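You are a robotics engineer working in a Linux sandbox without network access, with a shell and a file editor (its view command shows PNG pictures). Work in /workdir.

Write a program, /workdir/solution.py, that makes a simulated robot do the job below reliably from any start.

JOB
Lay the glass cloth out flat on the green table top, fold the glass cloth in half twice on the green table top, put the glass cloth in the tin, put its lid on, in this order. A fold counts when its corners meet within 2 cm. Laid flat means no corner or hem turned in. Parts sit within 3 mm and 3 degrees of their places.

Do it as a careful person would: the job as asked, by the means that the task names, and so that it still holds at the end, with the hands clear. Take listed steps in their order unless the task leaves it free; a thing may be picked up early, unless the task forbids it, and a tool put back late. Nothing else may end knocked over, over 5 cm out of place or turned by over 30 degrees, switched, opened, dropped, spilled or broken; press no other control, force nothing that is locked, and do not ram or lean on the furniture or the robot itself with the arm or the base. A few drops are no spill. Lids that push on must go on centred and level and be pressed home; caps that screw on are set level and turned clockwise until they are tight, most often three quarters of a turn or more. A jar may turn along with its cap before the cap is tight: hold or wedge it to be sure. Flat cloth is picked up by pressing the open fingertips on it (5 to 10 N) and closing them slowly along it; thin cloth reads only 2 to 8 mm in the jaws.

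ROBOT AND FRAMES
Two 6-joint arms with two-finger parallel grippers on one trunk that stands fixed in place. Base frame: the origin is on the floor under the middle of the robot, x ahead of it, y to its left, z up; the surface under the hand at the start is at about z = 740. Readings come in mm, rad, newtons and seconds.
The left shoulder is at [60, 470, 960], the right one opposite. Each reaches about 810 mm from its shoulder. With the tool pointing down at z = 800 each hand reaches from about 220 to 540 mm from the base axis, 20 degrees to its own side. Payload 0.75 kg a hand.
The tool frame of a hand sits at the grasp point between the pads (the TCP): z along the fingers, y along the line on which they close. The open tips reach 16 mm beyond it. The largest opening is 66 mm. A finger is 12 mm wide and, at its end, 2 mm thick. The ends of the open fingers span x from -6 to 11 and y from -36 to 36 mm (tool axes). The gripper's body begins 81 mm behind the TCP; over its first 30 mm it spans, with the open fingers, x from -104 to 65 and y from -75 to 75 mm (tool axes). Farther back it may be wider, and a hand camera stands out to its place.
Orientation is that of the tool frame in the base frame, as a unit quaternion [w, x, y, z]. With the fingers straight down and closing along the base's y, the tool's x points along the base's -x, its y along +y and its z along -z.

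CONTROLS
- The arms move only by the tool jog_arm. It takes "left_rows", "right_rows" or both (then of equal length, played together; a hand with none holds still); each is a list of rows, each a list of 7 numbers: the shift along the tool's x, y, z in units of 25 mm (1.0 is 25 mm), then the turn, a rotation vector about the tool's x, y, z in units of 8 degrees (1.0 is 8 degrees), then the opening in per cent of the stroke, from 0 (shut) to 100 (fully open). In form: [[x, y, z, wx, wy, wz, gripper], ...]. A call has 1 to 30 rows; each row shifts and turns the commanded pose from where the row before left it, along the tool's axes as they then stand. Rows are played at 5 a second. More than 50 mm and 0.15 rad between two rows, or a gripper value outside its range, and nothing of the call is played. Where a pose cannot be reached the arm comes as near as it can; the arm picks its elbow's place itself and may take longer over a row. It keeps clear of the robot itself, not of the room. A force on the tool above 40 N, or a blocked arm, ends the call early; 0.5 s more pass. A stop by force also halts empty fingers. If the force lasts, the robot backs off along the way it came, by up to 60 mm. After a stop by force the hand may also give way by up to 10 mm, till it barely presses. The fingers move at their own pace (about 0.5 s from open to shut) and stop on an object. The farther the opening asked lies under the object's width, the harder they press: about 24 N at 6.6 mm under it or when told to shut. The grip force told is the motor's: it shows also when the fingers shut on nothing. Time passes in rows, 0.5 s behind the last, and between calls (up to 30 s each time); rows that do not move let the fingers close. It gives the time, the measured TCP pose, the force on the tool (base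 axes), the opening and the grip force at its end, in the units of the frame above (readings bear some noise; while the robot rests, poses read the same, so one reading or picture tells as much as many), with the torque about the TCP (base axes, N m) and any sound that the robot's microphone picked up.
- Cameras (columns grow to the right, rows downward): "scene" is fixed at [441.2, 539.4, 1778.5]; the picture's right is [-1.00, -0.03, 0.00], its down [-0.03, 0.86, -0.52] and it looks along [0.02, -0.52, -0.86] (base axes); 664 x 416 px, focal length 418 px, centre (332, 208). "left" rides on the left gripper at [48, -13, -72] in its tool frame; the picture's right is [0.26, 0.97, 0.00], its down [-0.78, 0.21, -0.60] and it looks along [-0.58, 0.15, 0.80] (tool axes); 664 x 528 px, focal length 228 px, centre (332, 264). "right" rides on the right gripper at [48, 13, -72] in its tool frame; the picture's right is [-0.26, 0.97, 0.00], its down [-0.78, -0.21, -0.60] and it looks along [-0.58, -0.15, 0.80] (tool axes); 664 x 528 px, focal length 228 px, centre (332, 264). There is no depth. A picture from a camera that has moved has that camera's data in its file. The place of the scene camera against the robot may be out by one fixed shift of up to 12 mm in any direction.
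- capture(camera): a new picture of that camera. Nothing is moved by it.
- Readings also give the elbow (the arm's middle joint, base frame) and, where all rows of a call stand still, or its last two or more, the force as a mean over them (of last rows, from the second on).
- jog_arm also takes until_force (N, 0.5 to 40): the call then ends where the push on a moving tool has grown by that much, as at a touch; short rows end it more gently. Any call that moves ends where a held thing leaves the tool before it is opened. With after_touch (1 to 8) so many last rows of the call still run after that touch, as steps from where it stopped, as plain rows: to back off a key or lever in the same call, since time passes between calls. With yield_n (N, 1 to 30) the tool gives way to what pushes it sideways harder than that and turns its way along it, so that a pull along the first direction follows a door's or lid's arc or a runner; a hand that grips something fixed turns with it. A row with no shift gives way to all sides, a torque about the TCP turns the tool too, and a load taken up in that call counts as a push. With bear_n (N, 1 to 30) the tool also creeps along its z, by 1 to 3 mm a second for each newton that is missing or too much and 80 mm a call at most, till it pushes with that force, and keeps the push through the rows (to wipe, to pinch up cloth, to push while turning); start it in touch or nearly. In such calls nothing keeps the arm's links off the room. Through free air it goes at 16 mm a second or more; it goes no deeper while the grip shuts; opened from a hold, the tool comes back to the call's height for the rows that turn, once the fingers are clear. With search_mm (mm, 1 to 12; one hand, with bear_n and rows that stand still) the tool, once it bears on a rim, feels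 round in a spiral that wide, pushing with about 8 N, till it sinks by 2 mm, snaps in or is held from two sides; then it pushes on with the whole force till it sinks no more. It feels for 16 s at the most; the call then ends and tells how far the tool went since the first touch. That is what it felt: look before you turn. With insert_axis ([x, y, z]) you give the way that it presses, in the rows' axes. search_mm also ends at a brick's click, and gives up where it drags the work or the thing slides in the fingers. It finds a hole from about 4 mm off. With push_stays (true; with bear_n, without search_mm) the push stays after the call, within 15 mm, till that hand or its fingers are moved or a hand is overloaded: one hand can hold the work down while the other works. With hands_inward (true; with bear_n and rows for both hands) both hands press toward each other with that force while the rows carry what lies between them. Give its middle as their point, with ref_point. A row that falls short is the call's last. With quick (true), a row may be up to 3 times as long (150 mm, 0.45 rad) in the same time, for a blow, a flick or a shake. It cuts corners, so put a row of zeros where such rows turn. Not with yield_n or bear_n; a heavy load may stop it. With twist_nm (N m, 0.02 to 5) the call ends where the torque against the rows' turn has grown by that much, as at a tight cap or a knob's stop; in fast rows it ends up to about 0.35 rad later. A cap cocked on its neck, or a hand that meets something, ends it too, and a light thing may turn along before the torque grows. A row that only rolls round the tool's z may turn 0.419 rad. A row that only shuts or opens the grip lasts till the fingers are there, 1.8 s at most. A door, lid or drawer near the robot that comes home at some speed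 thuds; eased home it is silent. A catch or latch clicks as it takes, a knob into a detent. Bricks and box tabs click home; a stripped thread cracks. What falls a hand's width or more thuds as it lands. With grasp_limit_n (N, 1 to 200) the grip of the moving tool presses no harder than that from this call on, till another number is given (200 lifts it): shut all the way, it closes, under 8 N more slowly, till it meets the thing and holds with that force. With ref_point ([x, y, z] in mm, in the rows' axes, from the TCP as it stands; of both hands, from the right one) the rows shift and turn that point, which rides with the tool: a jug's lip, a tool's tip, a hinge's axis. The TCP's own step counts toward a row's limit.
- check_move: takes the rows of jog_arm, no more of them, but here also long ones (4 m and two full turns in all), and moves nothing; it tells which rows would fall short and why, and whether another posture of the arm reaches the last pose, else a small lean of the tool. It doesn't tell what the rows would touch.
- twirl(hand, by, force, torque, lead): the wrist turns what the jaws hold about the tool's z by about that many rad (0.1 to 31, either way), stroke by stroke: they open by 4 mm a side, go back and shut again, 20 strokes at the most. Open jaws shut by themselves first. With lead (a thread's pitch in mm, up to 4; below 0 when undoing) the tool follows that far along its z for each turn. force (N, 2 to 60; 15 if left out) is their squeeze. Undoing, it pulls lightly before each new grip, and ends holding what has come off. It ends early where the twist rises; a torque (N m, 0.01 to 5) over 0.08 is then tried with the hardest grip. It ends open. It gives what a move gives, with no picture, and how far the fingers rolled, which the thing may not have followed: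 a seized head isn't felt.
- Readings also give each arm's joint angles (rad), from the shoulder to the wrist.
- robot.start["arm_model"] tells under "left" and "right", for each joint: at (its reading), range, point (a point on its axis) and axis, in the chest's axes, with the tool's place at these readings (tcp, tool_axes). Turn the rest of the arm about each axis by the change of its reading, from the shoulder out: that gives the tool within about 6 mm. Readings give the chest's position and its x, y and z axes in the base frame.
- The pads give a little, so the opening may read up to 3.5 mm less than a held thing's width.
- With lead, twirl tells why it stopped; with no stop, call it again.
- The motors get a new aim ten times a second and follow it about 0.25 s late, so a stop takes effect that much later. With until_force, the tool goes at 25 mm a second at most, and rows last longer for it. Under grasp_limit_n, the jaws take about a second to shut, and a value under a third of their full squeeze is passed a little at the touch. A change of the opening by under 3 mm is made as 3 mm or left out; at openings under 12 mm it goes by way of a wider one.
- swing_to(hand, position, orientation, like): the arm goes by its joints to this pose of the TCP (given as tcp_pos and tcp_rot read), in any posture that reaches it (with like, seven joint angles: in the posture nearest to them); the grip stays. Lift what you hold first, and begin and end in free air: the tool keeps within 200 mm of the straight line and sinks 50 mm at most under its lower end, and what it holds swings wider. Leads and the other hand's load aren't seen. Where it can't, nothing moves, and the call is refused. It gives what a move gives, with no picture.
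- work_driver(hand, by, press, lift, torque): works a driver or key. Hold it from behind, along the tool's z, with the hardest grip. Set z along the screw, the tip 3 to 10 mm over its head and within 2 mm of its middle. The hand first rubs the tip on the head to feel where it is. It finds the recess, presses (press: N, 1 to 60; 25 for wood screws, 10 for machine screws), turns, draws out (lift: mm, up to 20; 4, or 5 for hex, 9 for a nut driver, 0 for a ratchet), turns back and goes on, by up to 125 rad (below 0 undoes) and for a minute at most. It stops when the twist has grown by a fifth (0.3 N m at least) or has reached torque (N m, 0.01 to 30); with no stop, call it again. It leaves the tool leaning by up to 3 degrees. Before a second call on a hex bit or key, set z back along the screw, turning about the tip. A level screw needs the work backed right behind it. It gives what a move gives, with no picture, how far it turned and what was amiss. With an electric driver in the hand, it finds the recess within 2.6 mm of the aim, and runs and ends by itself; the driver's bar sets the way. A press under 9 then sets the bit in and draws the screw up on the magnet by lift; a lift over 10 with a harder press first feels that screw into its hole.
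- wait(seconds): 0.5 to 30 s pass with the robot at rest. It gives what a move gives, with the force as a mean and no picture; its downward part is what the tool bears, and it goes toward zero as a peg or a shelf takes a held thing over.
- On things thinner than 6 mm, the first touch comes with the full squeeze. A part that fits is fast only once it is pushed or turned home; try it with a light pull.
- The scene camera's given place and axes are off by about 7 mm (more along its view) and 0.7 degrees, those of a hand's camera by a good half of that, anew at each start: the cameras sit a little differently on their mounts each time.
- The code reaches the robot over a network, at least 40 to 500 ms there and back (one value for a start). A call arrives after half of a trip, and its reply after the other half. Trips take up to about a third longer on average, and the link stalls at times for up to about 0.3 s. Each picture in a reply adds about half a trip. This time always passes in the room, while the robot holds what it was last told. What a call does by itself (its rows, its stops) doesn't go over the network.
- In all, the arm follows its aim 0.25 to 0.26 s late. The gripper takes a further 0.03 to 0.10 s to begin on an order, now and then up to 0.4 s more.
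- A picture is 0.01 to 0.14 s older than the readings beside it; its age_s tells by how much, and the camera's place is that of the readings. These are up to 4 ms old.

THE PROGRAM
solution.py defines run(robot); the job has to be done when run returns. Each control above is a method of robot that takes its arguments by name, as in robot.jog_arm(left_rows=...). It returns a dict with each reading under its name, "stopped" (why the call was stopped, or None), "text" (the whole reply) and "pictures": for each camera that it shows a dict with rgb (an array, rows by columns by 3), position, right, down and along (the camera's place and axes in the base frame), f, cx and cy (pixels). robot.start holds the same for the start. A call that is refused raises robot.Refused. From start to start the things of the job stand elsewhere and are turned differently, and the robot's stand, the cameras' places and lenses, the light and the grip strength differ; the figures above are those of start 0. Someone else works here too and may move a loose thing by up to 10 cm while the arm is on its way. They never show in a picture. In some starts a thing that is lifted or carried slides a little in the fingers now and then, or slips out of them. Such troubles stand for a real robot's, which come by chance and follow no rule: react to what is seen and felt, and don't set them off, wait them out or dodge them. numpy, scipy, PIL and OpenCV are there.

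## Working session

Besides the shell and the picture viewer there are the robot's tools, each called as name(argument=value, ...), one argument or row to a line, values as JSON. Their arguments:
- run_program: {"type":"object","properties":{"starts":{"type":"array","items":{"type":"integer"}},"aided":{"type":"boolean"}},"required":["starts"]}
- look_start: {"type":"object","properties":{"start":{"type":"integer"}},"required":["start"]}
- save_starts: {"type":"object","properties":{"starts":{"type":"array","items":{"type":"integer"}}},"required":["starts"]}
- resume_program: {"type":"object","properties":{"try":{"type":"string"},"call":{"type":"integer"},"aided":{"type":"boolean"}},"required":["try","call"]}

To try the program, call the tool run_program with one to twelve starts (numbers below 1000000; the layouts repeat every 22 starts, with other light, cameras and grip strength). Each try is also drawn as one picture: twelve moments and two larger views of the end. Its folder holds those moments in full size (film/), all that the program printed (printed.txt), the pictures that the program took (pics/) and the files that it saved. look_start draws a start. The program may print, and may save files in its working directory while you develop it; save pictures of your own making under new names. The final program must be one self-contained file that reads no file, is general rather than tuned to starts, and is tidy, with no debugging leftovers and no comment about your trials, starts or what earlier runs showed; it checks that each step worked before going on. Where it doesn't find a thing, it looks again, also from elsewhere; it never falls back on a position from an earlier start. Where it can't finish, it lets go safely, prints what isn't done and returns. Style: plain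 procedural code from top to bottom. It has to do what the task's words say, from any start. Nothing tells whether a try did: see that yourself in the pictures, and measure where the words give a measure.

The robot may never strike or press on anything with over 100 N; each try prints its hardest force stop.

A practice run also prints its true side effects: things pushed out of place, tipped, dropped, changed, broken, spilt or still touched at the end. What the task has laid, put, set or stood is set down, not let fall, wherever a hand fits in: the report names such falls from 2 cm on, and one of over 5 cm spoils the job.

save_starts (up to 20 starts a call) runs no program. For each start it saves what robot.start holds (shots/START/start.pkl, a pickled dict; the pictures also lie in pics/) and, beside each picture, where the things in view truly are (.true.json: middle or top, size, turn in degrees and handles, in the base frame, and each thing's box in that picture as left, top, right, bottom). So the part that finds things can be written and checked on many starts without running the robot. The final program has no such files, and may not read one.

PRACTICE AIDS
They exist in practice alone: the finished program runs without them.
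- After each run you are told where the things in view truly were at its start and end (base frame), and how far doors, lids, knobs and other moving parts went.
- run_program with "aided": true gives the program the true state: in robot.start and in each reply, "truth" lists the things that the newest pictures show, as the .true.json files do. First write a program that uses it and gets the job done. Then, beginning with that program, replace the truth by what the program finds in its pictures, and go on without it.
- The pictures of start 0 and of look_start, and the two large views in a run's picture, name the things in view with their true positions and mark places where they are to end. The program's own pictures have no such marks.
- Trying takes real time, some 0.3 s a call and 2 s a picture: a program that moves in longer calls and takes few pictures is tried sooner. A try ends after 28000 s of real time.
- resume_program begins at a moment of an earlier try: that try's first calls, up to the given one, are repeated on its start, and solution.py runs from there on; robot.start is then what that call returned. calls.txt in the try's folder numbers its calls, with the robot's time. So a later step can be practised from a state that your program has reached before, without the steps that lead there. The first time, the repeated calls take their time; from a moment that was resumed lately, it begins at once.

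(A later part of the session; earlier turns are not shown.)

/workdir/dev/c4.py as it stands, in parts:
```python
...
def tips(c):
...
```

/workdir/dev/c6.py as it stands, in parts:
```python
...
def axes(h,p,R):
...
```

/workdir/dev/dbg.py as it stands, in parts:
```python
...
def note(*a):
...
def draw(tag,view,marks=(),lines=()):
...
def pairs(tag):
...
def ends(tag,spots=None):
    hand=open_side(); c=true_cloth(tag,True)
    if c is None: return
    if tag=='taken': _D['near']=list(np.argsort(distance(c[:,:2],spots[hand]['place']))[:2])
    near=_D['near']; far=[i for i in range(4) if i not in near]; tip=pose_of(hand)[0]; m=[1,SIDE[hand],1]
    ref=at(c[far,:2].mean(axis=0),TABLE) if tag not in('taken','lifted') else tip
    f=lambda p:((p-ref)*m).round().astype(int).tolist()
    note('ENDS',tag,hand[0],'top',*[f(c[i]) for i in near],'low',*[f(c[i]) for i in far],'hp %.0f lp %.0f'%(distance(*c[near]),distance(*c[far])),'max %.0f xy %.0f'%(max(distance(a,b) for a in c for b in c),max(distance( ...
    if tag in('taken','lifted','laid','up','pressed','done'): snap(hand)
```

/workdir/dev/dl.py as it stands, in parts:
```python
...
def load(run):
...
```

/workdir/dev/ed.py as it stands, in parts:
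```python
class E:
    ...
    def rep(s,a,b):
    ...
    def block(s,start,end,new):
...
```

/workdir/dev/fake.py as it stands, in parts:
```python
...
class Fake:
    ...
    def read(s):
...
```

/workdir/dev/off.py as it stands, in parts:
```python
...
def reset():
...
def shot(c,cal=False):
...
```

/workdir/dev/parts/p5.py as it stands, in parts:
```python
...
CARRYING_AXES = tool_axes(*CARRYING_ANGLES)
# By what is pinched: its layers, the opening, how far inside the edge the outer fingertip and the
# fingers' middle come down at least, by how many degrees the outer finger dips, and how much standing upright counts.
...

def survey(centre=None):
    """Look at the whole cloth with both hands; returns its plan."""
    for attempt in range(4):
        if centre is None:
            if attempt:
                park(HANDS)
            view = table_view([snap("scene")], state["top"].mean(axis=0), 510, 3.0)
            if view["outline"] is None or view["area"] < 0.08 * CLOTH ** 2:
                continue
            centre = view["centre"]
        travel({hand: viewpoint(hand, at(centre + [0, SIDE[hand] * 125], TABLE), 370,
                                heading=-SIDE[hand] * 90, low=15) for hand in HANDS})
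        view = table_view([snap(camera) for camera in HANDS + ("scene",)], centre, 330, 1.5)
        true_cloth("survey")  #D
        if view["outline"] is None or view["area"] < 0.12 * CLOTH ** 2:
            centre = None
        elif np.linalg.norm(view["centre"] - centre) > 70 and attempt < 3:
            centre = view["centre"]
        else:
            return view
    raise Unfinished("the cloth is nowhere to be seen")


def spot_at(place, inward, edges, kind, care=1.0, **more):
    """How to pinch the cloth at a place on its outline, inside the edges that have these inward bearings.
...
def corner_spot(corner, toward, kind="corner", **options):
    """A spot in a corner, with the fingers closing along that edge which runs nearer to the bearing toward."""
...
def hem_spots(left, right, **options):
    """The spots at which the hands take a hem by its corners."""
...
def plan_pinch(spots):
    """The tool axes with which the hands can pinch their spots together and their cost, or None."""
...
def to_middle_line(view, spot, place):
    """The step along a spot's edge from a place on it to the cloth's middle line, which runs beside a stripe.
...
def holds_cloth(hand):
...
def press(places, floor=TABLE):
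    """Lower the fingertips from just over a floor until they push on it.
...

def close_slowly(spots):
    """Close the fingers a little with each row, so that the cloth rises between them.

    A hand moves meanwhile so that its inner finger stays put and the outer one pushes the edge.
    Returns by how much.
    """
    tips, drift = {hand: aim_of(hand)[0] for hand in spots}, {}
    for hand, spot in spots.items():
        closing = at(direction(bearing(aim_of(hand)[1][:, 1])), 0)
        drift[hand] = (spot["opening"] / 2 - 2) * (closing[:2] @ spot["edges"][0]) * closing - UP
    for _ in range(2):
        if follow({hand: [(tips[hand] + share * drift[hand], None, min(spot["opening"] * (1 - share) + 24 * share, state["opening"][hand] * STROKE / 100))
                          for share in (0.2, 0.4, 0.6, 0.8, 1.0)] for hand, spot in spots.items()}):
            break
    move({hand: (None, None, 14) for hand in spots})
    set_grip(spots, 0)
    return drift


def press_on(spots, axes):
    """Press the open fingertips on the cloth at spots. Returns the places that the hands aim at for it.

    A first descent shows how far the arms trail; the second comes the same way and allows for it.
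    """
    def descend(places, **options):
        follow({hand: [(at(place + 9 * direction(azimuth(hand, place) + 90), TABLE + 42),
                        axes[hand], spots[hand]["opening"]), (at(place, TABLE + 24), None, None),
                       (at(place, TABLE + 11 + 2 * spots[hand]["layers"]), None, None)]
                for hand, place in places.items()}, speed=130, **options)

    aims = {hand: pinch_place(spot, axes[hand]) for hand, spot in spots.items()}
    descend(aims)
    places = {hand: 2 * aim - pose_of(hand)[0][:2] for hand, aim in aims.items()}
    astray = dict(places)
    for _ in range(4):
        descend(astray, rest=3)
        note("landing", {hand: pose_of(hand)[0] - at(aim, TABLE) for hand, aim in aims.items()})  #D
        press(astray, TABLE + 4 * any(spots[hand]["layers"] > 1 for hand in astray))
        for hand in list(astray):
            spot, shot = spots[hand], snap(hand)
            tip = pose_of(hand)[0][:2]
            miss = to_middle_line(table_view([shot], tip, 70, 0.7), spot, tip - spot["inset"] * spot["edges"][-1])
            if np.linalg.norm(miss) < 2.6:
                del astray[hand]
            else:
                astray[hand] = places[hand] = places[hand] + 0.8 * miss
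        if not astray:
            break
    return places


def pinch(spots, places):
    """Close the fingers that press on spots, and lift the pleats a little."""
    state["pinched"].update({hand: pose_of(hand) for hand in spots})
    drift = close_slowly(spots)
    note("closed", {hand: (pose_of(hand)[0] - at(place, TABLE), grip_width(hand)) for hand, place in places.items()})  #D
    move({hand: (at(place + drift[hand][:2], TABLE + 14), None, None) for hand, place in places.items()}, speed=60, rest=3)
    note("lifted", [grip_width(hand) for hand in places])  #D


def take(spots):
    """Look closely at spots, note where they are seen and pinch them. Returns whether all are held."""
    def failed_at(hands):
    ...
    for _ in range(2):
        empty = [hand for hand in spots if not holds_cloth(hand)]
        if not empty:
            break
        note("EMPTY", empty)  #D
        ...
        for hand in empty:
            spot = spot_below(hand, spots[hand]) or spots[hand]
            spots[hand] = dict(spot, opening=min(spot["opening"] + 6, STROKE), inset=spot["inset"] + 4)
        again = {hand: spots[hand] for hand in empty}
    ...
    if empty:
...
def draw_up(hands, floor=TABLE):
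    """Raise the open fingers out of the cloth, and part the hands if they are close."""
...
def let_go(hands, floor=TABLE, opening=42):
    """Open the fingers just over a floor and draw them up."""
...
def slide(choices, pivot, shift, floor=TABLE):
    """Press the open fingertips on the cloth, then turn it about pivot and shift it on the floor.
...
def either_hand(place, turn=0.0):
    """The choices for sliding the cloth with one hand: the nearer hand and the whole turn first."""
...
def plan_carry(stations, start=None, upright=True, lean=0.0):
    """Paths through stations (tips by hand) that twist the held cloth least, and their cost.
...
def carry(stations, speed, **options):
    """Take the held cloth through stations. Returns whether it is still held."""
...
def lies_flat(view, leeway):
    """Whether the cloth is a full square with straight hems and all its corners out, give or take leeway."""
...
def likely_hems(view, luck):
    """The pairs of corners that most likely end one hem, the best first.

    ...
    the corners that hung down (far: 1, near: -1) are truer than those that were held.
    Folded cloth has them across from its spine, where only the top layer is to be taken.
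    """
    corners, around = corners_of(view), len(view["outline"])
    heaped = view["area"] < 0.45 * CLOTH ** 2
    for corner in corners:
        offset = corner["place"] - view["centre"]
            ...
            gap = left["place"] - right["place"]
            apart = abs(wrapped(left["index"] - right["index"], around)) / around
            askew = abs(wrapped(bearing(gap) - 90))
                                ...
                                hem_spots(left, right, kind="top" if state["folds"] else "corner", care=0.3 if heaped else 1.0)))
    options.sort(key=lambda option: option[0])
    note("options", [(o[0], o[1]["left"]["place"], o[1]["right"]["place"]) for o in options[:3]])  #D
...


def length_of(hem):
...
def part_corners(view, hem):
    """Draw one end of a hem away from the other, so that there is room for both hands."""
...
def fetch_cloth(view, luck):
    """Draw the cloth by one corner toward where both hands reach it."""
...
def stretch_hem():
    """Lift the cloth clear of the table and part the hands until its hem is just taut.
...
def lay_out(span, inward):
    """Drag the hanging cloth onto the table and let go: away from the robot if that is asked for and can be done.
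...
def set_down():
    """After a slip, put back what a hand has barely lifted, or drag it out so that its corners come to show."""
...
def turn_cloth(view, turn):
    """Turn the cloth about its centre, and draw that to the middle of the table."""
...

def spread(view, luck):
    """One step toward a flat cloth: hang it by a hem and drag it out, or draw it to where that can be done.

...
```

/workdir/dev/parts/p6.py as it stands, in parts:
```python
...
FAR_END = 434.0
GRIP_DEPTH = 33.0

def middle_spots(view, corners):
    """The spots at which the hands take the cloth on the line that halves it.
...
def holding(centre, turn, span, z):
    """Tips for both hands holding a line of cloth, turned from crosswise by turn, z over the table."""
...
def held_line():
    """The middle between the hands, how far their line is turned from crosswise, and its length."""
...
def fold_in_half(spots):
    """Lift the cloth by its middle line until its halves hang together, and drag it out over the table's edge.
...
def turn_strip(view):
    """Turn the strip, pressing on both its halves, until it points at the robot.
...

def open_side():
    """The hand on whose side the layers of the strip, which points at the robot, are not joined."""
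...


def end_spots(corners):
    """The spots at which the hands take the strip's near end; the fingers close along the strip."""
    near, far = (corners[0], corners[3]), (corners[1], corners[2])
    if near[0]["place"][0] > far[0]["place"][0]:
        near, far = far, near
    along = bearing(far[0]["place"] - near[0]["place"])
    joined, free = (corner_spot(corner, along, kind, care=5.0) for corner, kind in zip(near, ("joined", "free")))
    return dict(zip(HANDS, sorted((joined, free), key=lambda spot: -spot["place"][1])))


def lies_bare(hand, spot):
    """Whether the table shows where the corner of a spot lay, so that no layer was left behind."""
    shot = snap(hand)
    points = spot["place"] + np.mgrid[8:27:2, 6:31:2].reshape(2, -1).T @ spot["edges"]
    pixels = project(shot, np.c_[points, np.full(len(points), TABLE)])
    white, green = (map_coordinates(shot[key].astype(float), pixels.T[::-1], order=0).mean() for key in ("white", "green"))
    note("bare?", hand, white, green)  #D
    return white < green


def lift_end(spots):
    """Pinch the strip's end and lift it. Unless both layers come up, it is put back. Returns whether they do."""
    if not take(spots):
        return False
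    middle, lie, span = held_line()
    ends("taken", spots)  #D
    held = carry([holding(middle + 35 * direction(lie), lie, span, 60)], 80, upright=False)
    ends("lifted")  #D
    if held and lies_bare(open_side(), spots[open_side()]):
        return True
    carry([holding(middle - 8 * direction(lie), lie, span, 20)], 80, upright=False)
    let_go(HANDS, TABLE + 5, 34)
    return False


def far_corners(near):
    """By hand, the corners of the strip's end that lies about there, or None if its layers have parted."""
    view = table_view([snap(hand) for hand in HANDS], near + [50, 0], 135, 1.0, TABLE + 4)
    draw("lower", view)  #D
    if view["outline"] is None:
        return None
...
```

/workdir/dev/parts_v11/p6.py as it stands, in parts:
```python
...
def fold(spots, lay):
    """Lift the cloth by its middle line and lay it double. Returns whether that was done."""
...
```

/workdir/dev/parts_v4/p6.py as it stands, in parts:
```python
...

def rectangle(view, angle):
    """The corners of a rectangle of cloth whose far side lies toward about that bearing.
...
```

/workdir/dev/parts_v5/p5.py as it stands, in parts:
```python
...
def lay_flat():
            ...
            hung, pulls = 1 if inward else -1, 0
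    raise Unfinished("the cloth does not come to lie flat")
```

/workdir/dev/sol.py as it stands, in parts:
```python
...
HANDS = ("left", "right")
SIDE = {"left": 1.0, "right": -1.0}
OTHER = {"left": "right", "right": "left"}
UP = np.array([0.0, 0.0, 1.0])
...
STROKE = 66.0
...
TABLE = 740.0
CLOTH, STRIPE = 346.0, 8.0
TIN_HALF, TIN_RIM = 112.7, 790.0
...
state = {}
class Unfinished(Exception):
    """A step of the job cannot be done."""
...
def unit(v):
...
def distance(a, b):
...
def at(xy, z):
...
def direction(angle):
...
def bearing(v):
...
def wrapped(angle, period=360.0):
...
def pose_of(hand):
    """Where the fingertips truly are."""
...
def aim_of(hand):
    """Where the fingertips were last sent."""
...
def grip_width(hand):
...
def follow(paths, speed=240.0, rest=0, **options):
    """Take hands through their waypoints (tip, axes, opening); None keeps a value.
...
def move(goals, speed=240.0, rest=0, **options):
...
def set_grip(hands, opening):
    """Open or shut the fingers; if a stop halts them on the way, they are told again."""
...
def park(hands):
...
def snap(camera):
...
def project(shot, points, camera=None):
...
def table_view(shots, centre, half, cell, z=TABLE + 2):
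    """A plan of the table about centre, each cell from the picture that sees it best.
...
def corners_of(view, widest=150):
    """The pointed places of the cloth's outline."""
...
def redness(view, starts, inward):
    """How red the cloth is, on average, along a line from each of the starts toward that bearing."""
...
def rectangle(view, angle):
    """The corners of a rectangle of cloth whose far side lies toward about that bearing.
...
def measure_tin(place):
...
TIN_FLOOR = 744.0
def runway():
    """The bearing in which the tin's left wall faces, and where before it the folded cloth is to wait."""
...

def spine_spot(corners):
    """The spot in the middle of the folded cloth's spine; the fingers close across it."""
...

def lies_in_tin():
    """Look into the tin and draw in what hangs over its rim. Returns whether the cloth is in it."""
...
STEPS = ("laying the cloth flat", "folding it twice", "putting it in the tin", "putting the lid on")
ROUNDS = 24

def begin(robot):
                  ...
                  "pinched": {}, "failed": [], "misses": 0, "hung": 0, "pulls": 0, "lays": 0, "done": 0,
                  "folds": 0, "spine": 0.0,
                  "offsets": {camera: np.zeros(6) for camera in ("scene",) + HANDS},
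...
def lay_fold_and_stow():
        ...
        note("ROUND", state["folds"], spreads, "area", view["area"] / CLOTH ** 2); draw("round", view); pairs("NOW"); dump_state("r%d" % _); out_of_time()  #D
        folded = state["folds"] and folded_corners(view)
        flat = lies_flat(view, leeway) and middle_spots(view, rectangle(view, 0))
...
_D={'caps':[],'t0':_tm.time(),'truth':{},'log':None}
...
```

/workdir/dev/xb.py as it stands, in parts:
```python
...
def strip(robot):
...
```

```bash
cd /workdir; cat > dev/pat.py <<'E'
import sys,re,glob
sys.path.insert(0,'/workdir/dev')
from off import *
def phase(view,corner,along,across):
    s=np.arange(8.,95.4)
    r=P.redness(view,corner+s[:,None]*along,P.bearing(across))
    z=((r-r.mean())*np.exp(2j*np.pi*s/43.7)).sum()
    return np.angle(z)/2/np.pi*43.7, abs(z)/(np.abs(r-r.mean()).sum()+1e-6)
def rounds(runs):
  for d in sorted(sum((glob.glob('/workdir/runs/%s_start*'%r) for r in runs),[])):
    L=open(d+'/log.txt').read().split('\n'); caps=None
    for i,l in enumerate(L):
        if ' ROUND ' not in l or l.split()[2]=='0': continue
        t=float(l.split()[0]); st=[x for x in L[i:i+6] if ' STATE ' in x]
        if not st: continue
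        S=pickle.load(open(d+'/state_%s.pkl'%st[0].split()[-1],'rb'))
        caps=caps or dl.load(d); reset(); P.state['table colour']=S['table colour']
        cs=[c for c in caps if abs(c['read']['time']-t)<.2][:3]
        shots=[shot(c,True) for c in cs]; P.state.update(folds=S['folds'],spine=S['spine'],top=S['top'])
        T=np.array(P._D['truth']['glass cloth']['own_corners'])
        v=P.table_view(shots,np.array([420.,T[:,1].mean()/2]),330,1.5)
        v=P.table_view(shots,v['centre'],330,1.5)
        yield d.split('/')[-1],t,S,v,T
if __name__=='__main__':
  for name,t,S,v,T in rounds(sys.argv[1:]):
    if S['folds']==1:
        _,(a,b),an=cv2.minAreaRect(v['outline'].astype(np.float32)); P.state['spine']+=P.wrapped(an+90*(a>b)-P.state['spine'],180)
    c=P.rectangle(v,P.state['spine']+180)
    dd=sorted(float(np.linalg.norm((T[i]-T[j])[:2])) for i in range(4) for j in range(i)); worst=dd[1] if S['folds']==1 else dd[5]
    if not c: print(name,t,S['folds'],'none',round(worst)); continue
    o=''
    for k in (2,3):
        p=c[k]['place']; al=P.unit(c[3-k]['place']-p); ac=P.unit(c[5-k]['place']-p)
        o+=' | %s d%3.0f '%('RL'[k-2],np.linalg.norm(T[:,:2]-p,axis=1).min())+' '.join('%4.0f/%.2f'%phase(v,p,u,w) for u,w in((al,ac),(ac,al)))
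    print(name[:3],name[9:].ljust(2),'%3.0f'%t,S['folds'],'W%4.0f'%worst,np.array([x['side'] for x in c]).round().astype(int),'m',np.array([x['missing'] for x in c]).round().astype(int),'b%2.0f'%max(x['bend'] for x in c),o)
E
python3 dev/pat.py 044 046 047 048 | sort -k4,4 -k6,6n -s | cut -c1-170
```

```text
048 4  351 1 W   1 [360 181 355 178] m [3 0 6 1] b 4  | R d  7    9/0.61    5/0.64 | L d  3    3/0.63   -3/0.64
048 4  378 1 W   1 [352 183 352 184] m [1 6 3 8] b 6  | R d  3    7/0.65    4/0.67 | L d 10    7/0.64   -1/0.66
048 0  262 1 W   2 [359 177 359 179] m [1 0 6 5] b 2  | R d  4    6/0.64    5/0.63 | L d  5    5/0.62   -2/0.65
048 0  284 1 W   2 [357 180 352 180] m [2 5 5 7] b 3  | R d  6    7/0.62    3/0.62 | L d  4    6/0.66   -2/0.62
048 7  247 1 W   2 [358 181 354 177] m [1 2 2 4] b 2  | R d  1    5/0.62    4/0.62 | L d  3    6/0.63    0/0.63
048 7  270 1 W   2 [356 176 351 178] m [3 3 4 5] b 3  | R d  3    4/0.62    4/0.63 | L d  7    9/0.66   -3/0.65
044 3  308 1 W   3 [351 177 353 183] m [1 0 2 5] b 3  | R d  1    5/0.63   -1/0.64 | L d  5    8/0.63    5/0.62
044 3  326 1 W   3 [357 176 365 174] m [4 0 6 5] b 3  | R d  5    6/0.62    0/0.66 | L d  8    8/0.64    6/0.62
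044 9  201 1 W   3 [354 180 358 181] m [1 1 4 6] b 2  | R d  4    1/0.63   -2/0.62 | L d  5    3/0.63    7/0.63
048 3  303 1 W   3 [353 179 354 183] m [1 3 2 8] b 3  | R d  4    4/0.61    5/0.61 | L d 11   10/0.62    1/0.63
044 9  223 1 W   4 [361 177 358 176] m [3 2 5 4] b 2  | R d  4   -3/0.65   -1/0.65 | L d  3    2/0.64    8/0.63
048 11 209 1 W   4 [356 177 359 181] m [0 1 7 4] b 2  | R d 10    7/0.64    6/0.65 | L d  4    6/0.64   -1/0.64
048 3  320 1 W   4 [347 169 353 172] m [ 3 -1  9  6] b 6  | R d  6   10/0.63    6/0.65 | L d  3    6/0.50   -0/0.67
048 9  271 1 W   4 [357 179 356 181] m [0 5 3 6] b 3  | R d  2    5/0.58    4/0.63 | L d  8    8/0.64    2/0.65
048 9  295 1 W   4 [338 175 347 177] m [2 1 9 4] b 5  | R d  7   10/0.68    5/0.65 | L d  2    9/0.64   -2/0.66
044 10 302 1 W   5 [341 183 353 181] m [3 4 7 5] b 5  | R d  6    0/0.65   -0/0.65 | L d  9   -3/0.65    7/0.65
048 10 219 1 W   5 [355 181 355 173] m [1 1 5 2] b 2  | R d  7    7/0.63    6/0.63 | L d  3    3/0.65   -4/0.63
048 10 244 1 W   5 [340 182 359 181] m [1 0 8 6] b 5  | R d  6    9/0.66    7/0.63 | L d  7    8/0.65   -2/0.63
048 11 235 1 W   5 [361 180 347 181] m [3 6 7 3] b 2  | R d  8    8/0.65    5/0.65 | L d  3    5/0.64   -3/0.66
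044 1  208 1 W   6 [358 180 356 178] m [3 2 4 5] b 3  | R d 10   -1/0.63   -4/0.63 | L d 11   -0/0.63    6/0.66
044 1  227 1 W   6 [359 181 356 180] m [5 4 8 3] b 3  | R d 16   -1/0.66    0/0.66 | L d  1   -3/0.64    6/0.65
044 10 280 1 W   6 [360 172 356 184] m [3 1 5 4] b 3  | R d  5   -3/0.64   -4/0.63 | L d  4    1/0.62    7/0.64
044 2  375 1 W   6 [360 181 351 182] m [3 3 3 9] b 2  | R d  7   -2/0.64   -4/0.62 | L d 12    2/0.62    4/0.64
044 2  397 1 W   6 [362 176 360 178] m [-1  2 10  6] b 3  | R d 13   -2/0.65    2/0.63 | L d 10    1/0.66    5/0.64
044 3  511 1 W   6 [353 165 349 186] m [3 2 4 6] b 3  | R d  2    0/0.61   -3/0.64 | L d  5    3/0.62    5/0.62
044 9  381 1 W   6 [359 182 353 182] m [2 2 1 6] b 2  | R d  1    5/0.62   -2/0.64 | L d  6    7/0.63    5/0.63
044 9  402 1 W   6 [361 179 353 174] m [4 2 4 5] b 3  | R d  1    5/0.66   -1/0.65 | L d  6    5/0.62    4/0.65
044 3  529 1 W   7 [354 167 363 167] m [-3  2  9  7] b 3  | R d  5   -2/0.53   -3/0.65 | L d  6    3/0.64    6/0.63
044 0  287 1 W   9 [361 179 361 179] m [ 4  3 11  4] b 3  | R d  9   -3/0.68   -0/0.65 | L d  3   -1/0.64    7/0.63
048 6  256 1 W   9 [358 178 354 180] m [2 2 3 6] b 2  | R d  4    5/0.62    5/0.63 | L d  5    6/0.64   -1/0.64
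048 6  276 1 W   9 [349 178 349 177] m [ 3  2  7 10] b 4  | R d  7    8/0.64    3/0.64 | L d  7    9/0.67   -2/0.66
048 8  192 1 W   9 [357 179 360 179] m [1 2 5 5] b 2  | R d  8    7/0.63    5/0.62 | L d  7    7/0.64   -0/0.63
048 8  214 1 W   9 [346 183 355 179] m [0 2 8 7] b 3  | R d  7   10/0.64    5/0.64 | L d  5    9/0.65   -1/0.64
044 0  268 1 W  10 [362 179 359 179] m [4 1 6 4] b 3  | R d 11   -1/0.64   -3/0.62 | L d  6   -2/0.62    8/0.63
048 13 240 1 W  10 [338 171 359 184] m [ 0  9 10 11] b 6  | R d  8   10/0.70    2/0.67 | L d  7   12/0.71    5/0.62
048 1  344 1 W  11 [175 108 175 138] m [6 3 1 7] b 4  | R d183   13/0.47  -20/0.34 | L d 62  -11/0.56    8/0.64
048 13 220 1 W  11 [360 175 364 180] m [ 2 14  5  7] b 2  | R d  8    8/0.62    3/0.63 | L d  9    8/0.63    5/0.59
044 13 262 1 W  12 [357 178 359 179] m [ 3 -1  0  4] b 3  | R d  3   -1/0.64   -2/0.63 | L d  7   -1/0.65   10/0.65
044 13 280 1 W  12 [359 179 357 179] m [4 3 0 3] b 2  | R d  5   -4/0.72   -4/0.67 | L d  1    1/0.67   10/0.64
048 1  323 1 W  12 [173 107 178 150] m [ 9  0  5 11] b 3  | R d183   22/0.66   14/0.66 | L d 75  -22/0.29   13/0.61
044 4  272 1 W  15 [351 177 365 186] m [ 1  5 13 13] b 4  | R d 14   -3/0.65    3/0.61 | L d 15    2/0.62    8/0.64
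044 4  249 1 W  16 [365 179 350 181] m [4 4 6 4] b 5  | R d 11    1/0.63   -4/0.61 | L d  4   -2/0.62    4/0.63
048 1  202 1 W  16 [356 180 363 178] m [ 1 10 11  5] b 2  | R d 10   16/0.64    6/0.69 | L d  2    7/0.64    5/0.63
048 1  225 1 W  16 [357 179 361 181] m [ 4 16 14  4] b 4  | R d 20   18/0.66    8/0.71 | L d  4    8/0.67    4/0.64
048 1  277 1 W  16 [181 176 186 183] m [ 8 13 14  8] b 3  | R d 18   17/0.67    3/0.19 | L d 65    3/0.63    8/0.58
044 6  241 1 W  19 [352 181 360 179] m [ 2  2  9 11] b 2  | R d  7    0/0.63    1/0.62 | L d 10   -1/0.60    5/0.63
044 6  261 1 W  19 [358 179 355 170] m [-2  6 10 11] b 3  | R d  8    1/0.61   -1/0.64 | L d 11    1/0.62    5/0.63
044 7  244 1 W  23 [356 180 360 182] m [ 5  2  1 20] b 6  | R d  3   -2/0.63   -3/0.62 | L d 16   -1/0.56   14/0.66
044 7  269 1 W  23 [352 179 372 165] m [-1  3  7 21] b 3  | R d  6   -0/0.61   -1/0.65 | L d 17   -1/0.57   15/0.63
044 10 357 1 W  24 [291 181 276 182] m [ 3 18 11 19] b 6  | R d 46    7/0.71   12/0.39 | L d 20   19/0.66   -3/0.60
044 3  192 1 W  29 [347 181 357 183] m [4 2 8 9] b 3  | R d  7   -2/0.62    2/0.62 | L d  5    2/0.62    4/0.64
048 3  219 1 W  34 [354 175 363 198] m [ 3  1  3 22] b13  | R d  7    5/0.61    4/0.63 | L d 24    9/0.60   10/0.54
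044 1  283 1 W  37 [299 176 310 188] m [ 2  8  7 13] b 8  | R d 43    7/0.61   -1/0.43 | L d  7   -9/0.70   -3/0.53
048 2  389 1 W  37 [358 177 355 182] m [1 3 4 7] b 2  | R d  4    4/0.62    4/0.63 | L d  7    9/0.69   -1/0.65
044 2  451 1 W  47 [276 173 274 189] m [ 7  0 12 16] b13  | R d 64   12/0.62   -3/0.57 | L d 14   -5/0.70   -8/0.53
044 10 409 1 W  53 [277 179 270 188] m [ 4 20  1 27] b20  | R d 33    1/0.26   10/0.33 | L d 32  -16/0.56  -10/0.63
044 6  306 1 W  75 [287 184 278 204] m [16 13  7 14] b14  | R d 69   10/0.61   -6/0.49 | L d 16   21/0.06    7/0.55
044 9  279 1 W 125 [354 171 278 244] m [43 13  4  4] b23  | R d 57   -1/0.55   -7/0.36 | L d  7    3/0.63   -3/0.69
044 3  374 1 W 169 [351 176 279 246] m [42  7  9  3] b22  | R d 65   16/0.60   21/0.67 | L d  8    6/0.63   -5/0.70
048 9  368 2 W  10 [178 182 178 182] m [2 5 3 4] b 2  | R d176    6/0.64    7/0.71 | L d  3    7/0.64    1/0.70
048 9  391 2 W  10 [185 177 179 177] m [4 3 3 4] b 2  | R d173    8/0.66    1/0.65 | L d  4    8/0.62    2/0.66
048 3  393 2 W  12 [183 176 180 177] m [4 3 2 4] b 2  | R d170    8/0.66    3/0.66 | L d  7   11/0.67    0/0.69
048 3  375 2 W  13 [175 182 171 185] m [5 5 1 5] b 2  | R d169    4/0.63    5/0.46 | L d  2    9/0.65    1/0.70
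044 13 358 2 W  14 [186 182 181 174] m [4 3 6 6] b 3  | R d  5   10/0.69   -3/0.70 | L d167    8/0.70    8/0.63
044 13 337 2 W  15 [182 187 180 183] m [ 5  7  4 10] b 2  | R d  2    8/0.63   -0/0.66 | L d171    5/0.59    8/0.58
044 4  353 2 W  22 [182 194 183 174] m [ 5  5 15  7] b 4  | R d 15    8/0.63    3/0.65 | L d168   -5/0.69   11/0.71
048 13 300 2 W  22 [184 180 172 191] m [7 9 3 5] b 2  | R d164    2/0.67    7/0.73 | L d  2   13/0.65   -2/0.70
048 6  338 2 W  26 [180 167 185 175] m [8 2 8 8] b 4  | R d162  -13/0.49   12/0.46 | L d  7   -5/0.58    3/0.70
044 7  344 2 W  30 [177 175 177 179] m [ 7  4  8 12] b 7  | R d  7    7/0.35   -6/0.36 | L d158   -2/0.67    9/0.65
044 0  337 2 W  36 [180 183 182 185] m [4 5 7 8] b 1  | R d  5    4/0.66    5/0.67 | L d143    2/0.66    7/0.63
044 9  472 2 W  45 [175 191 201 169] m [10  8 17 12] b 5  | R d 13    0/0.61   12/0.66 | L d161   -2/0.68  -21/0.18
048 10 310 2 W  65 [183 140 185 176] m [15  1  5  4] b 7  | R d182   19/0.47   -4/0.46 | L d  4   21/0.61   15/0.60
048 0  342 2 W 209 [181 179 190 185] m [10  4  8 11] b 3  | R d148    3/0.46    0/0.76 | L d 13   -0/0.56   12/0.62
048 7  340 2 W 219 [178 186 180 180] m [2 9 3 6] b 2  | R d  4    4/0.65    9/0.64 | L d158   18/0.13   -4/0.58
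048 8  272 2 W 229 [183 184 178 184] m [5 6 5 6] b 2  | R d  3    6/0.63    4/0.65 | L d157   -9/0.26   -3/0.33
048 4  463 2 W 237 [189 172 182 200] m [31  6  5 10] b 8  | R d150   -9/0.29   -4/0.39 | L d 10    1/0.57   11/0.63
048 11 312 2 W 282 [222 205 185 199] m [23 16 11 19] b14  | R d163   -9/0.57   -0/0.69 | L d 22   -5/0.69   19/0.69
```

```bash
cd /workdir; cp -r dev/parts dev/parts_v14
PYTHONPATH=dev python3 - <<'E'
from ed import E
with E('p3') as e:
    e.rep('''def rectangle(view, angle):''','''def first_stripe(view, corner, along, across):
    """How far from a corner the stripes begin that cross one of its edges, and how regular they are (0 to 0.7)."""
    steps = np.arange(8.0, 8 + 2 * STRIPE_PITCH)
    red = redness(view, corner + steps[:, None] * along, bearing(across))
    wave = (red - red.mean()) @ np.exp(2j * np.pi * steps / STRIPE_PITCH)
    return np.angle(wave) / (2 * np.pi) * STRIPE_PITCH, abs(wave) / (np.abs(red - red.mean()).sum() + 1e-6)


def depth_inside(view, place, inward):
    """How far a place lies inside the edge of the cloth that has this inward direction, or None."""
    if view["outline"] is None:
        return None
    run = np.array([inward[1], -inward[0]])
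    heading = unit(np.roll(view["outline"], -3, axis=0) - np.roll(view["outline"], 3, axis=0))
    offsets = place - view["outline"]
    edge = view["seen"] & (heading @ run > 0.85) & (np.abs(offsets @ run) < 35)
    return np.median(offsets[edge] @ inward) if edge.sum() > 8 else None


def rectangle(view, angle):''')
with E('p1') as e:
    e.rep('CLOTH, STRIPE = 346.0, 8.0','CLOTH, STRIPE, STRIPE_PITCH, PLY = 346.0, 8.0, 43.7, 1.1')
with E('p5') as e:
    e.block('# By what is pinched','def survey','''# By what is pinched: its layers, the opening, how far inside the edges the outer fingertip and the
# fingers' middle come down at least, by how many degrees the outer finger dips, and how much standing upright counts.
PINCHES = {"corner": (1, 32.0, -3.0, 9.0, 0.0, 1.0), "top": (2, 32.0, 9.0, 14.0, 0.0, 1.0),
           "sheet": (1, 43.0, 0.0, 12.0, 0.0, 1.0), "pad": (4, 66.0, -9.0, 0.0, 4.8, 1.0),
           "free": (2, 43.0, -14.0, (0.0, 14.0), 2.5, 8.0), "joined": (2, 43.0, -14.0, (0.0, 12.0), 0.5, 1.0)}


''')
    e.rep('''    for _ in range(2):
        if follow({hand: [(tips[hand] + share * drift[hand], None, min(spot["opening"] * (1 - share) + 24 * share, state["opening"][hand] * STROKE / 100))
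                          for share in (0.2, 0.4, 0.6, 0.8, 1.0)] for hand, spot in spots.items()}):
            break
    move({hand: (None, None, 14) for hand in spots})
    set_grip(spots, 0)
    return drift
''','''        tip, axes, _ = *aim_of(hand), None
''') if False else None
    e.block('def close_slowly','def press_on','''def close_slowly(spots):
    """Close the fingers a little with each row, so that the cloth rises between them.

    A hand moves and rolls meanwhile, so that its inner finger stays put and the outer one
    keeps to the table and pushes the edge. Returns by how much it moves.
    """
    paths, drift = {}, {}
    for hand, spot in spots.items():
        (tip, axes), inward = aim_of(hand), at(spot["edges"][0], 0)
        closing = at(direction(bearing(axes[:, 1])), 0)
        drift[hand], paths[hand] = (spot["opening"] / 2 - 2) * (closing @ inward) * closing - UP, []
        for share in (0.2, 0.4, 0.6, 0.8, 1.0):
            opening = spot["opening"] * (1 - share) + 24 * share
            roll = np.radians(spot["dip"]) * (spot["opening"] / max(opening, 28) - 1) * np.cross(inward, UP)
            paths[hand].append((tip + share * drift[hand], cv2.Rodrigues(roll)[0] @ axes, opening))
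    if not follow(paths):
        move({hand: path[-1] for hand, path in paths.items()}, speed=60)
    move({hand: (None, None, 14) for hand in spots})
    set_grip(spots, 0)
    return drift


def jammed(hand, layers):
    """Whether a piece of cloth stands crosswise between the fingers, so that they don't clamp the other layers."""
    return layers > 1 and grip_width(hand) > 2 * PLY * layers + 2.8


def landing_error(hand, spot):
    """The step that would take the fingers, which press on the cloth, to their place in a spot."""
    tip, inward = pose_of(hand)[0][:2], spot["edges"][0]
    if "stripe" in spot:
        return to_middle_line(table_view([snap(hand)], tip, 70, 0.7), spot, tip - spot["inset"] * inward)
    depth = depth_inside(table_view([snap(hand)], tip, 70, 0.7), tip, inward) if spot["dip"] else None
    note("depth", hand, depth)  #D
    return np.zeros(2) if depth is None else np.clip(spot["margin"] + spot["opening"] / 2 - depth, -12, 12) * inward


''')
    e.rep('''            spot, shot = spots[hand], snap(hand)
            tip = pose_of(hand)[0][:2]
            miss = to_middle_line(table_view([shot], tip, 70, 0.7), spot, tip - spot["inset"] * spot["edges"][-1])
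''','''            miss = landing_error(hand, spots[hand])
''')
    e.rep('''    drift = close_slowly(spots)
    note("closed"''','''    drift = close_slowly(spots)
    for _ in range(2):
        stuck = [hand for hand, spot in spots.items() if jammed(hand, spot["layers"])]
        if stuck:
            note("REBITE", {hand: grip_width(hand) for hand in stuck})  #D
            set_grip(stuck, 22)
            set_grip(stuck, 0)
    note("closed"''')
    e.rep('''spots[hand] = dict(spot, opening=min(spot["opening"] + 6, STROKE), inset=spot["inset"] + 4)''','''spots[hand] = dict(spot, opening=min(spot["opening"] + 6, STROKE), inset=np.add(spot["inset"], 4))''')
    e.rep('''    Folded cloth has them across from its spine, where only the top layer is to be taken.
''','''    Folded cloth has them across from its spine, where only the top layer is to be taken.
    Half open cloth has them at the ends of a straight side of full length.
''')
    e.block('''            apart = abs(wrapped(left["index"]''','''    options.sort(''','''            apart, length = abs(wrapped(left["index"] - right["index"], around)), np.linalg.norm(gap)
            askew = abs(wrapped(bearing(gap) - 90))
            full = area < 0.8 and CLOTH - 35 < length and apart < 1.1 * length
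            kind = "top" if state["folds"] or full and area < 0.62 else "corner"
            if 60 < length < CLOTH + 25 and askew < 115:
                options.append((left["doubt"] + right["doubt"] + 0.2 * askew
                                + (-45 if full else 200 * max(abs(apart / around - 0.24) - 0.06, 0)),
                                hem_spots(left, right, kind=kind, care=0.3 if heaped else 1.0)))
''')
    e.rep('''    corners, around = corners_of(view), len(view["outline"])
    heaped = view["area"] < 0.45 * CLOTH ** 2
''','''    corners, around, area = corners_of(view), len(view["outline"]), view["area"] / CLOTH ** 2
    heaped = area < 0.45
''')
    e.block('def spread(view','@@END','') if False else None
src=open('/workdir/dev/parts/p5.py').read()
src=src[:src.index('def spread(view')]+'''def hang_and_lay(view, hem):
    """Lift the cloth by the hem that the hands hold and drag it out. Returns about where it lies then, or None.

    Cloth that was folded twice is still folded once afterwards.
    """
    area, run = view["area"] / CLOTH ** 2, hem["left"]["place"] - hem["right"]["place"]
    inward = area < 0.6 or (view["centre"] - hem["right"]["place"]) @ [run[1], -run[0]] > 0
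    inward = inward and not (state["hung"] > 0 and area > 0.93 and state["lays"] > 1)
    open_side = np.sign(run @ direction(state["spine"] - 90 * SIDE[state["free"]]))
    span = stretch_hem()
    state.update(lays=state["lays"] + 1, pulls=0, spine=-90 * open_side,
                 folds=int(state["folds"] == 2 and bool(span) and span < 0.7 * CLOTH))
    return lay_out(span, inward) if span else set_down()


def spread(view, luck):
    """One step toward a flat cloth: hang it by a hem and drag it out, or draw it to where that can be done.

    Returns about where it lies then, or None.
    """
    hems, centre = likely_hems(view, luck), view["centre"]
    hem = next((hem for hem in hems if plan_pinch(hem)), None)
    is_best = hem and abs(length_of(hem) - length_of(hems[0])) < 0.01
    opened = hems and (view["area"] > 0.6 * CLOTH ** 2 or length_of(hems[0]) > CLOTH - 35)
    may_pull = state["pulls"] < 2
    state["pulls"] += 1
    if state["misses"] > 1:
        turn_cloth(view, 45)
        centre, state["misses"] = None, 0
    elif hems and length_of(hems[0]) < 150 and abs(centre[1] - state["middle"] / 2) < 170 and may_pull:
        part_corners(view, hems[0])
        state["folds"] = 0
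    elif opened and not is_best and may_pull:
        turn_cloth(view, wrapped(180 - bearing((hems[0]["left"]["place"] + hems[0]["right"]["place"]) / 2 - centre)))
        centre, state["hung"] = None, -1
    elif hem is None or not is_best and may_pull:
        fetch_cloth(view, luck)
        centre, state["hung"], state["folds"] = None, 0, 0
    elif take(hem):
        centre = hang_and_lay(view, hem)
    return centre
'''
src=src.replace('open_side = np.sign','open_to = np.sign').replace('-90 * open_side,','-90 * open_to,')
open('/workdir/dev/parts/p5.py','w').write(src)

src=open('/workdir/dev/parts/p6.py').read()
src=src.replace('GRIP_DEPTH = 33.0','GRIP_DEPTH = 28.0')
a=src.index('def open_side():'); 
src=src[:a]+'''def end_spots(corners):
    """The spots at which the hands take the strip's near end; the fingers close along the strip.

    It is noted which hand gets the corner at which the layers lie free of each other.
    """
    near, far = (corners[0], corners[3]), (corners[1], corners[2])
    if near[0]["place"][0] > far[0]["place"][0]:
        near, far = far, near
    along = bearing(far[0]["place"] - near[0]["place"])
    joined, free = (corner_spot(corner, along, kind, care=5.0) for corner, kind in zip(near, ("joined", "free")))
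    state["free"] = "left" if free["place"][1] > joined["place"][1] else "right"
    return {hand: free if hand == state["free"] else joined for hand in HANDS}


def holds_both_layers():
    """Whether the hands hold the strip's end, and the one at the free corner two layers of it."""
    free = state["free"]
    return holds_cloth(OTHER[free]) and grip_width(free) > 1.6 * PLY and not jammed(free, 2)


def lies_bare(hand, spot):
    """Whether the table shows where the corner of a spot lay, so that no layer was left behind."""
    shot = snap(hand)
    points = spot["place"] + np.mgrid[4:23:2, 6:31:2].reshape(2, -1).T @ spot["edges"]
    pixels = project(shot, np.c_[points, np.full(len(points), TABLE)])
    white, green = (map_coordinates(shot[key].astype(float), pixels.T[::-1], order=0).mean() for key in ("white", "green"))
    note("bare?", hand, white, green)  #D
    return white < 0.2 * green


def brush_open(hem, outward):
    """Brush a pinched hem open, which is to lie at these places by hand: outward is 1 or -1 (toward the robot).

    One finger of each hand holds the cloth down; the other skims over the hem and then presses it flat.
    """
    run = bearing(hem["left"] - hem["right"])
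    way = outward * at(direction(run - 90), 0)
    places = {hand: place[:2] - 48 * way[:2] for hand, place in hem.items()}
    paths, _ = plan_carry([{hand: at(place, TABLE + z) for hand, place in places.items()} for z in (70, 24)],
                          upright=False, lean=5 * outward)
    follow({hand: [(tip, axes, 12) for tip, axes, _ in path] for hand, path in paths.items()}, speed=100, rest=3)
    press(places, TABLE + 4)
    ends("pressed")  #D
    level = cv2.Rodrigues(np.radians(6.5) * np.cross(UP, way))[0]
    for hand in HANDS:
        (tip, axes), place = aim_of(hand), pose_of(hand)[0][:2]
        depth = depth_inside(table_view([snap(hand)], place, 80, 0.7, TABLE + 4), place, -way[:2])
        stroke = np.clip((depth or 48) - 13, 25, STROKE - 13)
        note("stroke", hand, depth)  #D
        paths[hand] = [(tip + share * stroke * (way / 2 + 0.04 * UP), None, 12 + share * stroke)
                       for share in np.linspace(0.2, 1, 5)] + [(None, level @ axes, None)]
    follow(paths, rest=3)
    ends("brushed")  #D
    draw_up(HANDS)


def lift_end(spots):
    """Pinch the strip's end and lift it. Unless both layers come up, it is put back. Returns whether they do."""
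    if not take(spots):
        return False
    middle, lie, span = held_line()
    ends("taken", spots)  #D
    if holds_both_layers():
        carry([holding(middle + 35 * direction(lie), lie, span, 60)], 80, upright=False)
        ends("lifted")  #D
        if holds_both_layers() and lies_bare(state["free"], spots[state["free"]]):
            return True
        carry([holding(middle - 8 * direction(lie), lie, span, 20)], 80, upright=False)
    let_go(HANDS, TABLE + 5, 34)
    brush_open(holding(middle - GRIP_DEPTH * direction(lie), lie, span - 6, 0), -1)
    ends("back")  #D
    return False


def far_corner(y):
    """The free corner of the strip's far end and the strip's bearing there, or None."""
    view = table_view([snap(hand) for hand in HANDS], [FAR_END + 85, y], 170, 1.0, TABLE + 4)
    draw("lower", view)  #D
    if view["outline"] is None:
        return None
    outline = view["outline"]
    left, right = (np.argmax(outline @ direction(45 * SIDE[hand])) for hand in HANDS)
    end = np.roll(outline, -right, axis=0)[:(left - right) % len(outline) + 1]
    if not 110 < len(end) < 260:
        return None
    lie = bearing(end[-45:-15].mean(axis=0) - end[15:45].mean(axis=0)) - 90
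    note("lower", end[-1], end[0], lie, len(end))  #D
    return end[-1 if state["free"] == "left" else 0], lie


def short_of(corner, lie, span, short, z, inset=15):
    """Tips that hold the strip's end short of the far end, which has this free corner, and z over the table."""
    middle = corner - SIDE[state["free"]] * (inset + span / 2) * direction(lie + 90)
    return holding(middle - short * direction(lie), lie, span, z)


def fold_again():
    """Draw the strip's lifted end toward the robot, then roll it over onto the other end.

    The fingers lean after it, so that they do not crease it. Returns whether the ends were laid on each other.
    """
    ((_, y), _, span), free = held_line(), state["free"]
    carry([holding([x, y], -3 * SIDE[free], span, z) for x, z in ((280, 130), (215, 185))], 100, upright=False)
    carry([holding([FAR_END - 150, y], 0, span, 160)], 100, upright=False, lean=-10)
    station = holding([FAR_END - 85, y], 0, span, 112)
    for _ in range(2):
        carry([station], 100, upright=False, lean=-25)
        move({hand: (None, None, None) for hand in HANDS}, rest=1)
        ends("out")  #D
        end = holds_both_layers() and far_corner(held_line()[0][1])
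        if not end:
            set_down()
            return False
        last, station = station, short_of(*end, span, 85, 112)
        if distance(station[free], last[free]) < 18:
            break
    carry([short_of(*end, span, GRIP_DEPTH + short, z) for short, z in ((20, 72), (4, 35))], 70, upright=False, lean=-30)
    move({hand: (None, None, None) for hand in HANDS}, rest=1)
    goals = short_of(*end, span, GRIP_DEPTH, 15)
    trail = (aim_of(free)[0] - pose_of(free)[0]) * [1, 1, 0]
    move({hand: (goals[hand] + trail, None, None) for hand in HANDS}, speed=50, rest=1)
    ends("laid"); note("AIM", trail, [pose_of(hand)[0] - goals[hand] for hand in HANDS])  #D
    held = holds_both_layers()
    move({hand: (aim_of(hand)[0] + 7 * UP, None, 28) for hand in HANDS}, rest=3)
    carry([short_of(*end, span, 0, 70)], 80, upright=False, lean=-25)
    ends("up")  #D
    brush_open(short_of(*end, span - 4, 0, 0, inset=17), 1)
    ends("done")  #D
    return held


def corners_meet(view, corners):
    """Whether the top layer's stripes run straight up to the free corner of cloth that is folded twice."""
    beside, corner, behind = (corners[k]["place"] for k in ((2, 3, 0) if state["free"] == "left" else (3, 2, 1)))
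    edges = unit(behind - corner), unit(beside - corner)
    stripes = [first_stripe(view, corner, *ways) for ways in (edges, edges[::-1])]
    note("stripes", stripes)  #D
    return all(-10 < start < 15 and regularity > 0.5 for start, regularity in stripes)


def folded_corners(view):
    """The corners of the folded cloth, beginning with those of its spine, or None if its layers are astray.

    It is a rectangle of the right size only if its layers lie on each other.
    """
    if state["folds"] == 1:
        _, (length, width), angle = cv2.minAreaRect(view["outline"].astype(np.float32))
        state["spine"] += wrapped(angle + 90 * (length > width) - state["spine"], 180)
    corners = rectangle(view, state["spine"] + 180)
    note("folded?", corners and [np.array([c[k] for c in corners]) for k in ("side", "missing", "bend")])  #D
    if not corners or not all(-32 < corner["side"] - side < 21 and corner["missing"] < 18
                              for corner, side in zip(corners, (CLOTH / state["folds"], CLOTH / 2) * 2)):
        return None
    state["spine"] = bearing(corners[2]["place"] - corners[3]["place"]) - 90
    return corners if state["folds"] == 1 or corners_meet(view, corners) else None
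'''
open('/workdir/dev/parts/p6.py','w').write(src)

with E('p7') as e:
    e.block('def spine_spot','def lies_in_tin','''def spine_spot(corners, aside):
    """A spot on the folded cloth's spine, that far aside from its middle; the fingers close across it."""
    near_left, near_right = (corner["place"] for corner in corners[:2])
    inward = bearing(near_left - near_right) - 90
    place = (near_left + near_right) / 2 + aside * unit(near_left - near_right)
    return dict(spot_at(place, inward, [inward], "pad", care=3.0), heading=inward + 90, aside=aside)


def draw_into_tin(spot):
    """Draw the folded cloth by its spine over the tin's wall, so that its layers stay on each other.

    Returns whether all its layers were pinched.
    """
    park(["left"])
    pairs("PADBEFORE")  #D
    if not take({"right": spot}):
        return False
    pairs("PADTAKEN"); note("grips", grip_width("right")); snap("right")  #D
    if grip_width("right") < 3 * PLY:
        let_go(["right"], TABLE + 3)
        return False
    facing = runway()[0]
    middle = state["tin"][:2] - spot["aside"] * direction(facing - 90)
    end = CLOTH / 4 - 0.55 * (spot["margin"] + spot["opening"])
    stations = [{"right": at(middle + ahead * direction(facing), z)} for ahead, z in (
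        (TIN_HALF + 78, TABLE + 38), (TIN_HALF + 30, TIN_RIM + 32), (TIN_HALF - 20, TIN_RIM + 30),
        (30, TIN_RIM + 8), (-25, TIN_FLOOR + 28), (10 - end, TIN_FLOOR + 16), (-end, TIN_FLOOR + 12))]
    carry(stations, 90, upright=False)
    pairs("INTIN"); note("grips", grip_width("right"))  #D
    let_go(["right"], TIN_FLOOR + 6, 30)
    return True


''')
with E('p9') as e:
    e.rep('ROUNDS = 24','ROUNDS, TRIES = 24, 5')
    e.rep('"folds": 0, "spine": 0.0,','"folds": 0, "spine": 0.0, "free": "left",')
    e.block('''        folded = state["folds"] and folded_corners(view)''','''    raise Unfinished("the cloth does not come''','''        folded = state["folds"] and tries < TRIES and folded_corners(view)
        flat = lies_flat(view, leeway) and middle_spots(view, rectangle(view, 0))
        centre, tries = view["centre"], tries + 1
        if folded and state["folds"] == 2:
            state["done"] = 2
            measure_tin(state["tin"])
            facing, centre = runway()
            turn = wrapped(facing + 180 - state["spine"])
            if distance(view["centre"], centre) > 30 or abs(turn) > 12:
                slide(either_hand(view["centre"], turn), view["centre"], centre - view["centre"])
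            elif draw_into_tin(spine_spot(folded, (0, 0, 0, 25, -25, 0)[tries])) and lies_in_tin():
                return
        elif folded:
            spots = end_spots(folded)
            if abs(wrapped(state["spine"] - 90, 180)) > 20 or not plan_pinch(spots):
                centre = turn_strip(view)
            elif lift_end(spots):
                tries = 0 if fold_again() else TRIES
                centre = np.array([FAR_END - CLOTH / 4, centre[1]])
                state.update(folds=2, spine=180.0)
        elif flat and plan_pinch(flat):
            state["done"] = 1
            if fold_in_half(flat):
                centre, tries = np.array([state["top"][0, 0] + 160, state["middle"]]), 0
                state.update(folds=1, spine=0.0)
        else:
            leeway = min(leeway + 4 * lies_flat(view, 12), 10)
            centre = spread(view, lambda: generator.normal(0, 0.7 * spreads))
            spreads, tries, state["done"] = min(spreads + 1, 6), TRIES, 0
''')
E
sed -i 's/hand=open_side(); c=/hand=state["free"]; c=/; s/if tag in(.taken.,.lifted.,.laid.,.up.,.pressed.,.done.): snap(hand)/if tag in("up","done","back"): snap(hand)/' dev/dbg.py; tail -3 dev/dbg.py | cut -c1-200; grep -n "open_side\|far_corners" dev/parts/*; cat dev/t9.py | head -60; cat dev/ed.py
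```

```text
    f=lambda p:((p-ref)*m).round().astype(int).tolist()
    note('ENDS',tag,hand[0],'top',*[f(c[i]) for i in near],'low',*[f(c[i]) for i in far],'hp %.0f lp %.0f'%(distance(*c[near]),distance(*c[far])),'max %.0f xy %.0f'%(max(distance(a,b) for a in c for b
    if tag in("up","done","back"): snap(hand)
import sys,os,time; sys.path.insert(0,'/workdir/dev')
import fake, sol as S, numpy as np
from fake import *
op,ol,oc=S.pinch,S.let_go,S.carry
V=os.environ.get('V')
def pin(spots,axes):
    f.held=4.5; op(spots,axes); f.report('pinch')
def lg(h,*a,**k):
    f.report('end'); ol(h,*a,**k)
def ca(st,sp,**k):
    p,c=S.plan_carry(st,**k); r=oc(st,sp,**k)
    if V:
        for w in zip(*p.values()): print('      ',' | '.join(show(*x[:2]) for x in w))
    if c/len(st)>110 or f.bad or f.mingap<15: f.report('c %.0f'%(c/len(st)))
    return r
S.pinch,S.let_go,S.carry=pin,lg,ca; S.measure_tin=lambda *a:None; S.pairs=S.draw=S.dump_state=S.true_thing=S.closeup=S.ends=lambda *a:None
S.note=lambda *a:print(*a) if a[0] in('lay','slide','TRIAL') else None
S._fc=getattr(S,'_fc',S.folded_corners); S.to_middle_line=lambda *a:np.zeros(2); S.table_view=lambda *a:None; S.redness=lambda *a:np.zeros(3); S.lies_bare=lambda *a:True
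def R(c,a,l,w):
    v=rect(-l/2,l/2,-w/2,w/2); v['outline']=v['outline']@S.about_z(a)[:2,:2].T+c; v['centre']=np.array(c); return v
def prep(y0):
    global f
    f=setup(y0); S.state.update(failed=[],hung=0,pulls=0,done=0,lays=0,misses=0,folds=0,spine=0.); S.state['pinched']={}; print('==',y0)
    S.find=lambda s,k,n=None,l=0:(n,); S.state['top'][0,0]=210
    S.true_cloth=lambda *a:np.array([[0,0,900],[0,0,900],[1,0,0],[1,0,0.]])
    S.far_corners=lambda near:{h:near+[float(os.environ.get('DX',0)),S.SIDE[h]*87] for h in S.HANDS}
    S.state['lid']=np.array([590.,y0+370,0]); return f
if __name__=='__main__':
  for y0 in [int(a) for a in sys.argv[1:]] or (-135,-85,-35,65,165):
    prep(y0); m=S.state['middle']
    S.fold_in_half(S.middle_spots(None,S.rectangle(R([427,m],0,350,350),0))); S.park(S.HANDS)
    S.state.update(folds=1,spine=0.); v=R([368,m],0,175,350); print(bool(S._fc(v)),S.state['spine'])
    c=S.turn_strip(v); f.report('slid'); print(S.state['spine'],c)
    S.park(S.HANDS)
    sp=S.end_spots(S._fc(R(c,0,350,175))); print(S.lift_end(sp), S.fold_again()); f.report('done')
    for sp,dx in ((180.,-110),):
        S.park(S.HANDS); S.state.update(folds=2,spine=sp); v=R(c+[dx,0],0,175,175); p=S._fc(v); fa,ce=S.runway(); S.slide(S.either_hand(v['centre'],S.wrapped(fa+180-sp)),v['centre'],ce-v['centre']); f.report('padslid')
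class E:
    def __init__(s,name): s.p='/workdir/dev/'+(name if '/' in name or '.' in name else 'parts/%s.py'%name); s.s=open(s.p).read()
    def __enter__(s): return s
    def __exit__(s,t,*a):
        if t is None: open(s.p,'w').write(s.s)
    def rep(s,a,b):
        assert s.s.count(a)==1,(s.s.count(a),a); s.s=s.s.replace(a,b)
    def block(s,start,end,new):
        i=s.s.index(start); j=s.s.index(end,i) if end else len(s.s); s.s=s.s[:i]+new+s.s[j:]
```

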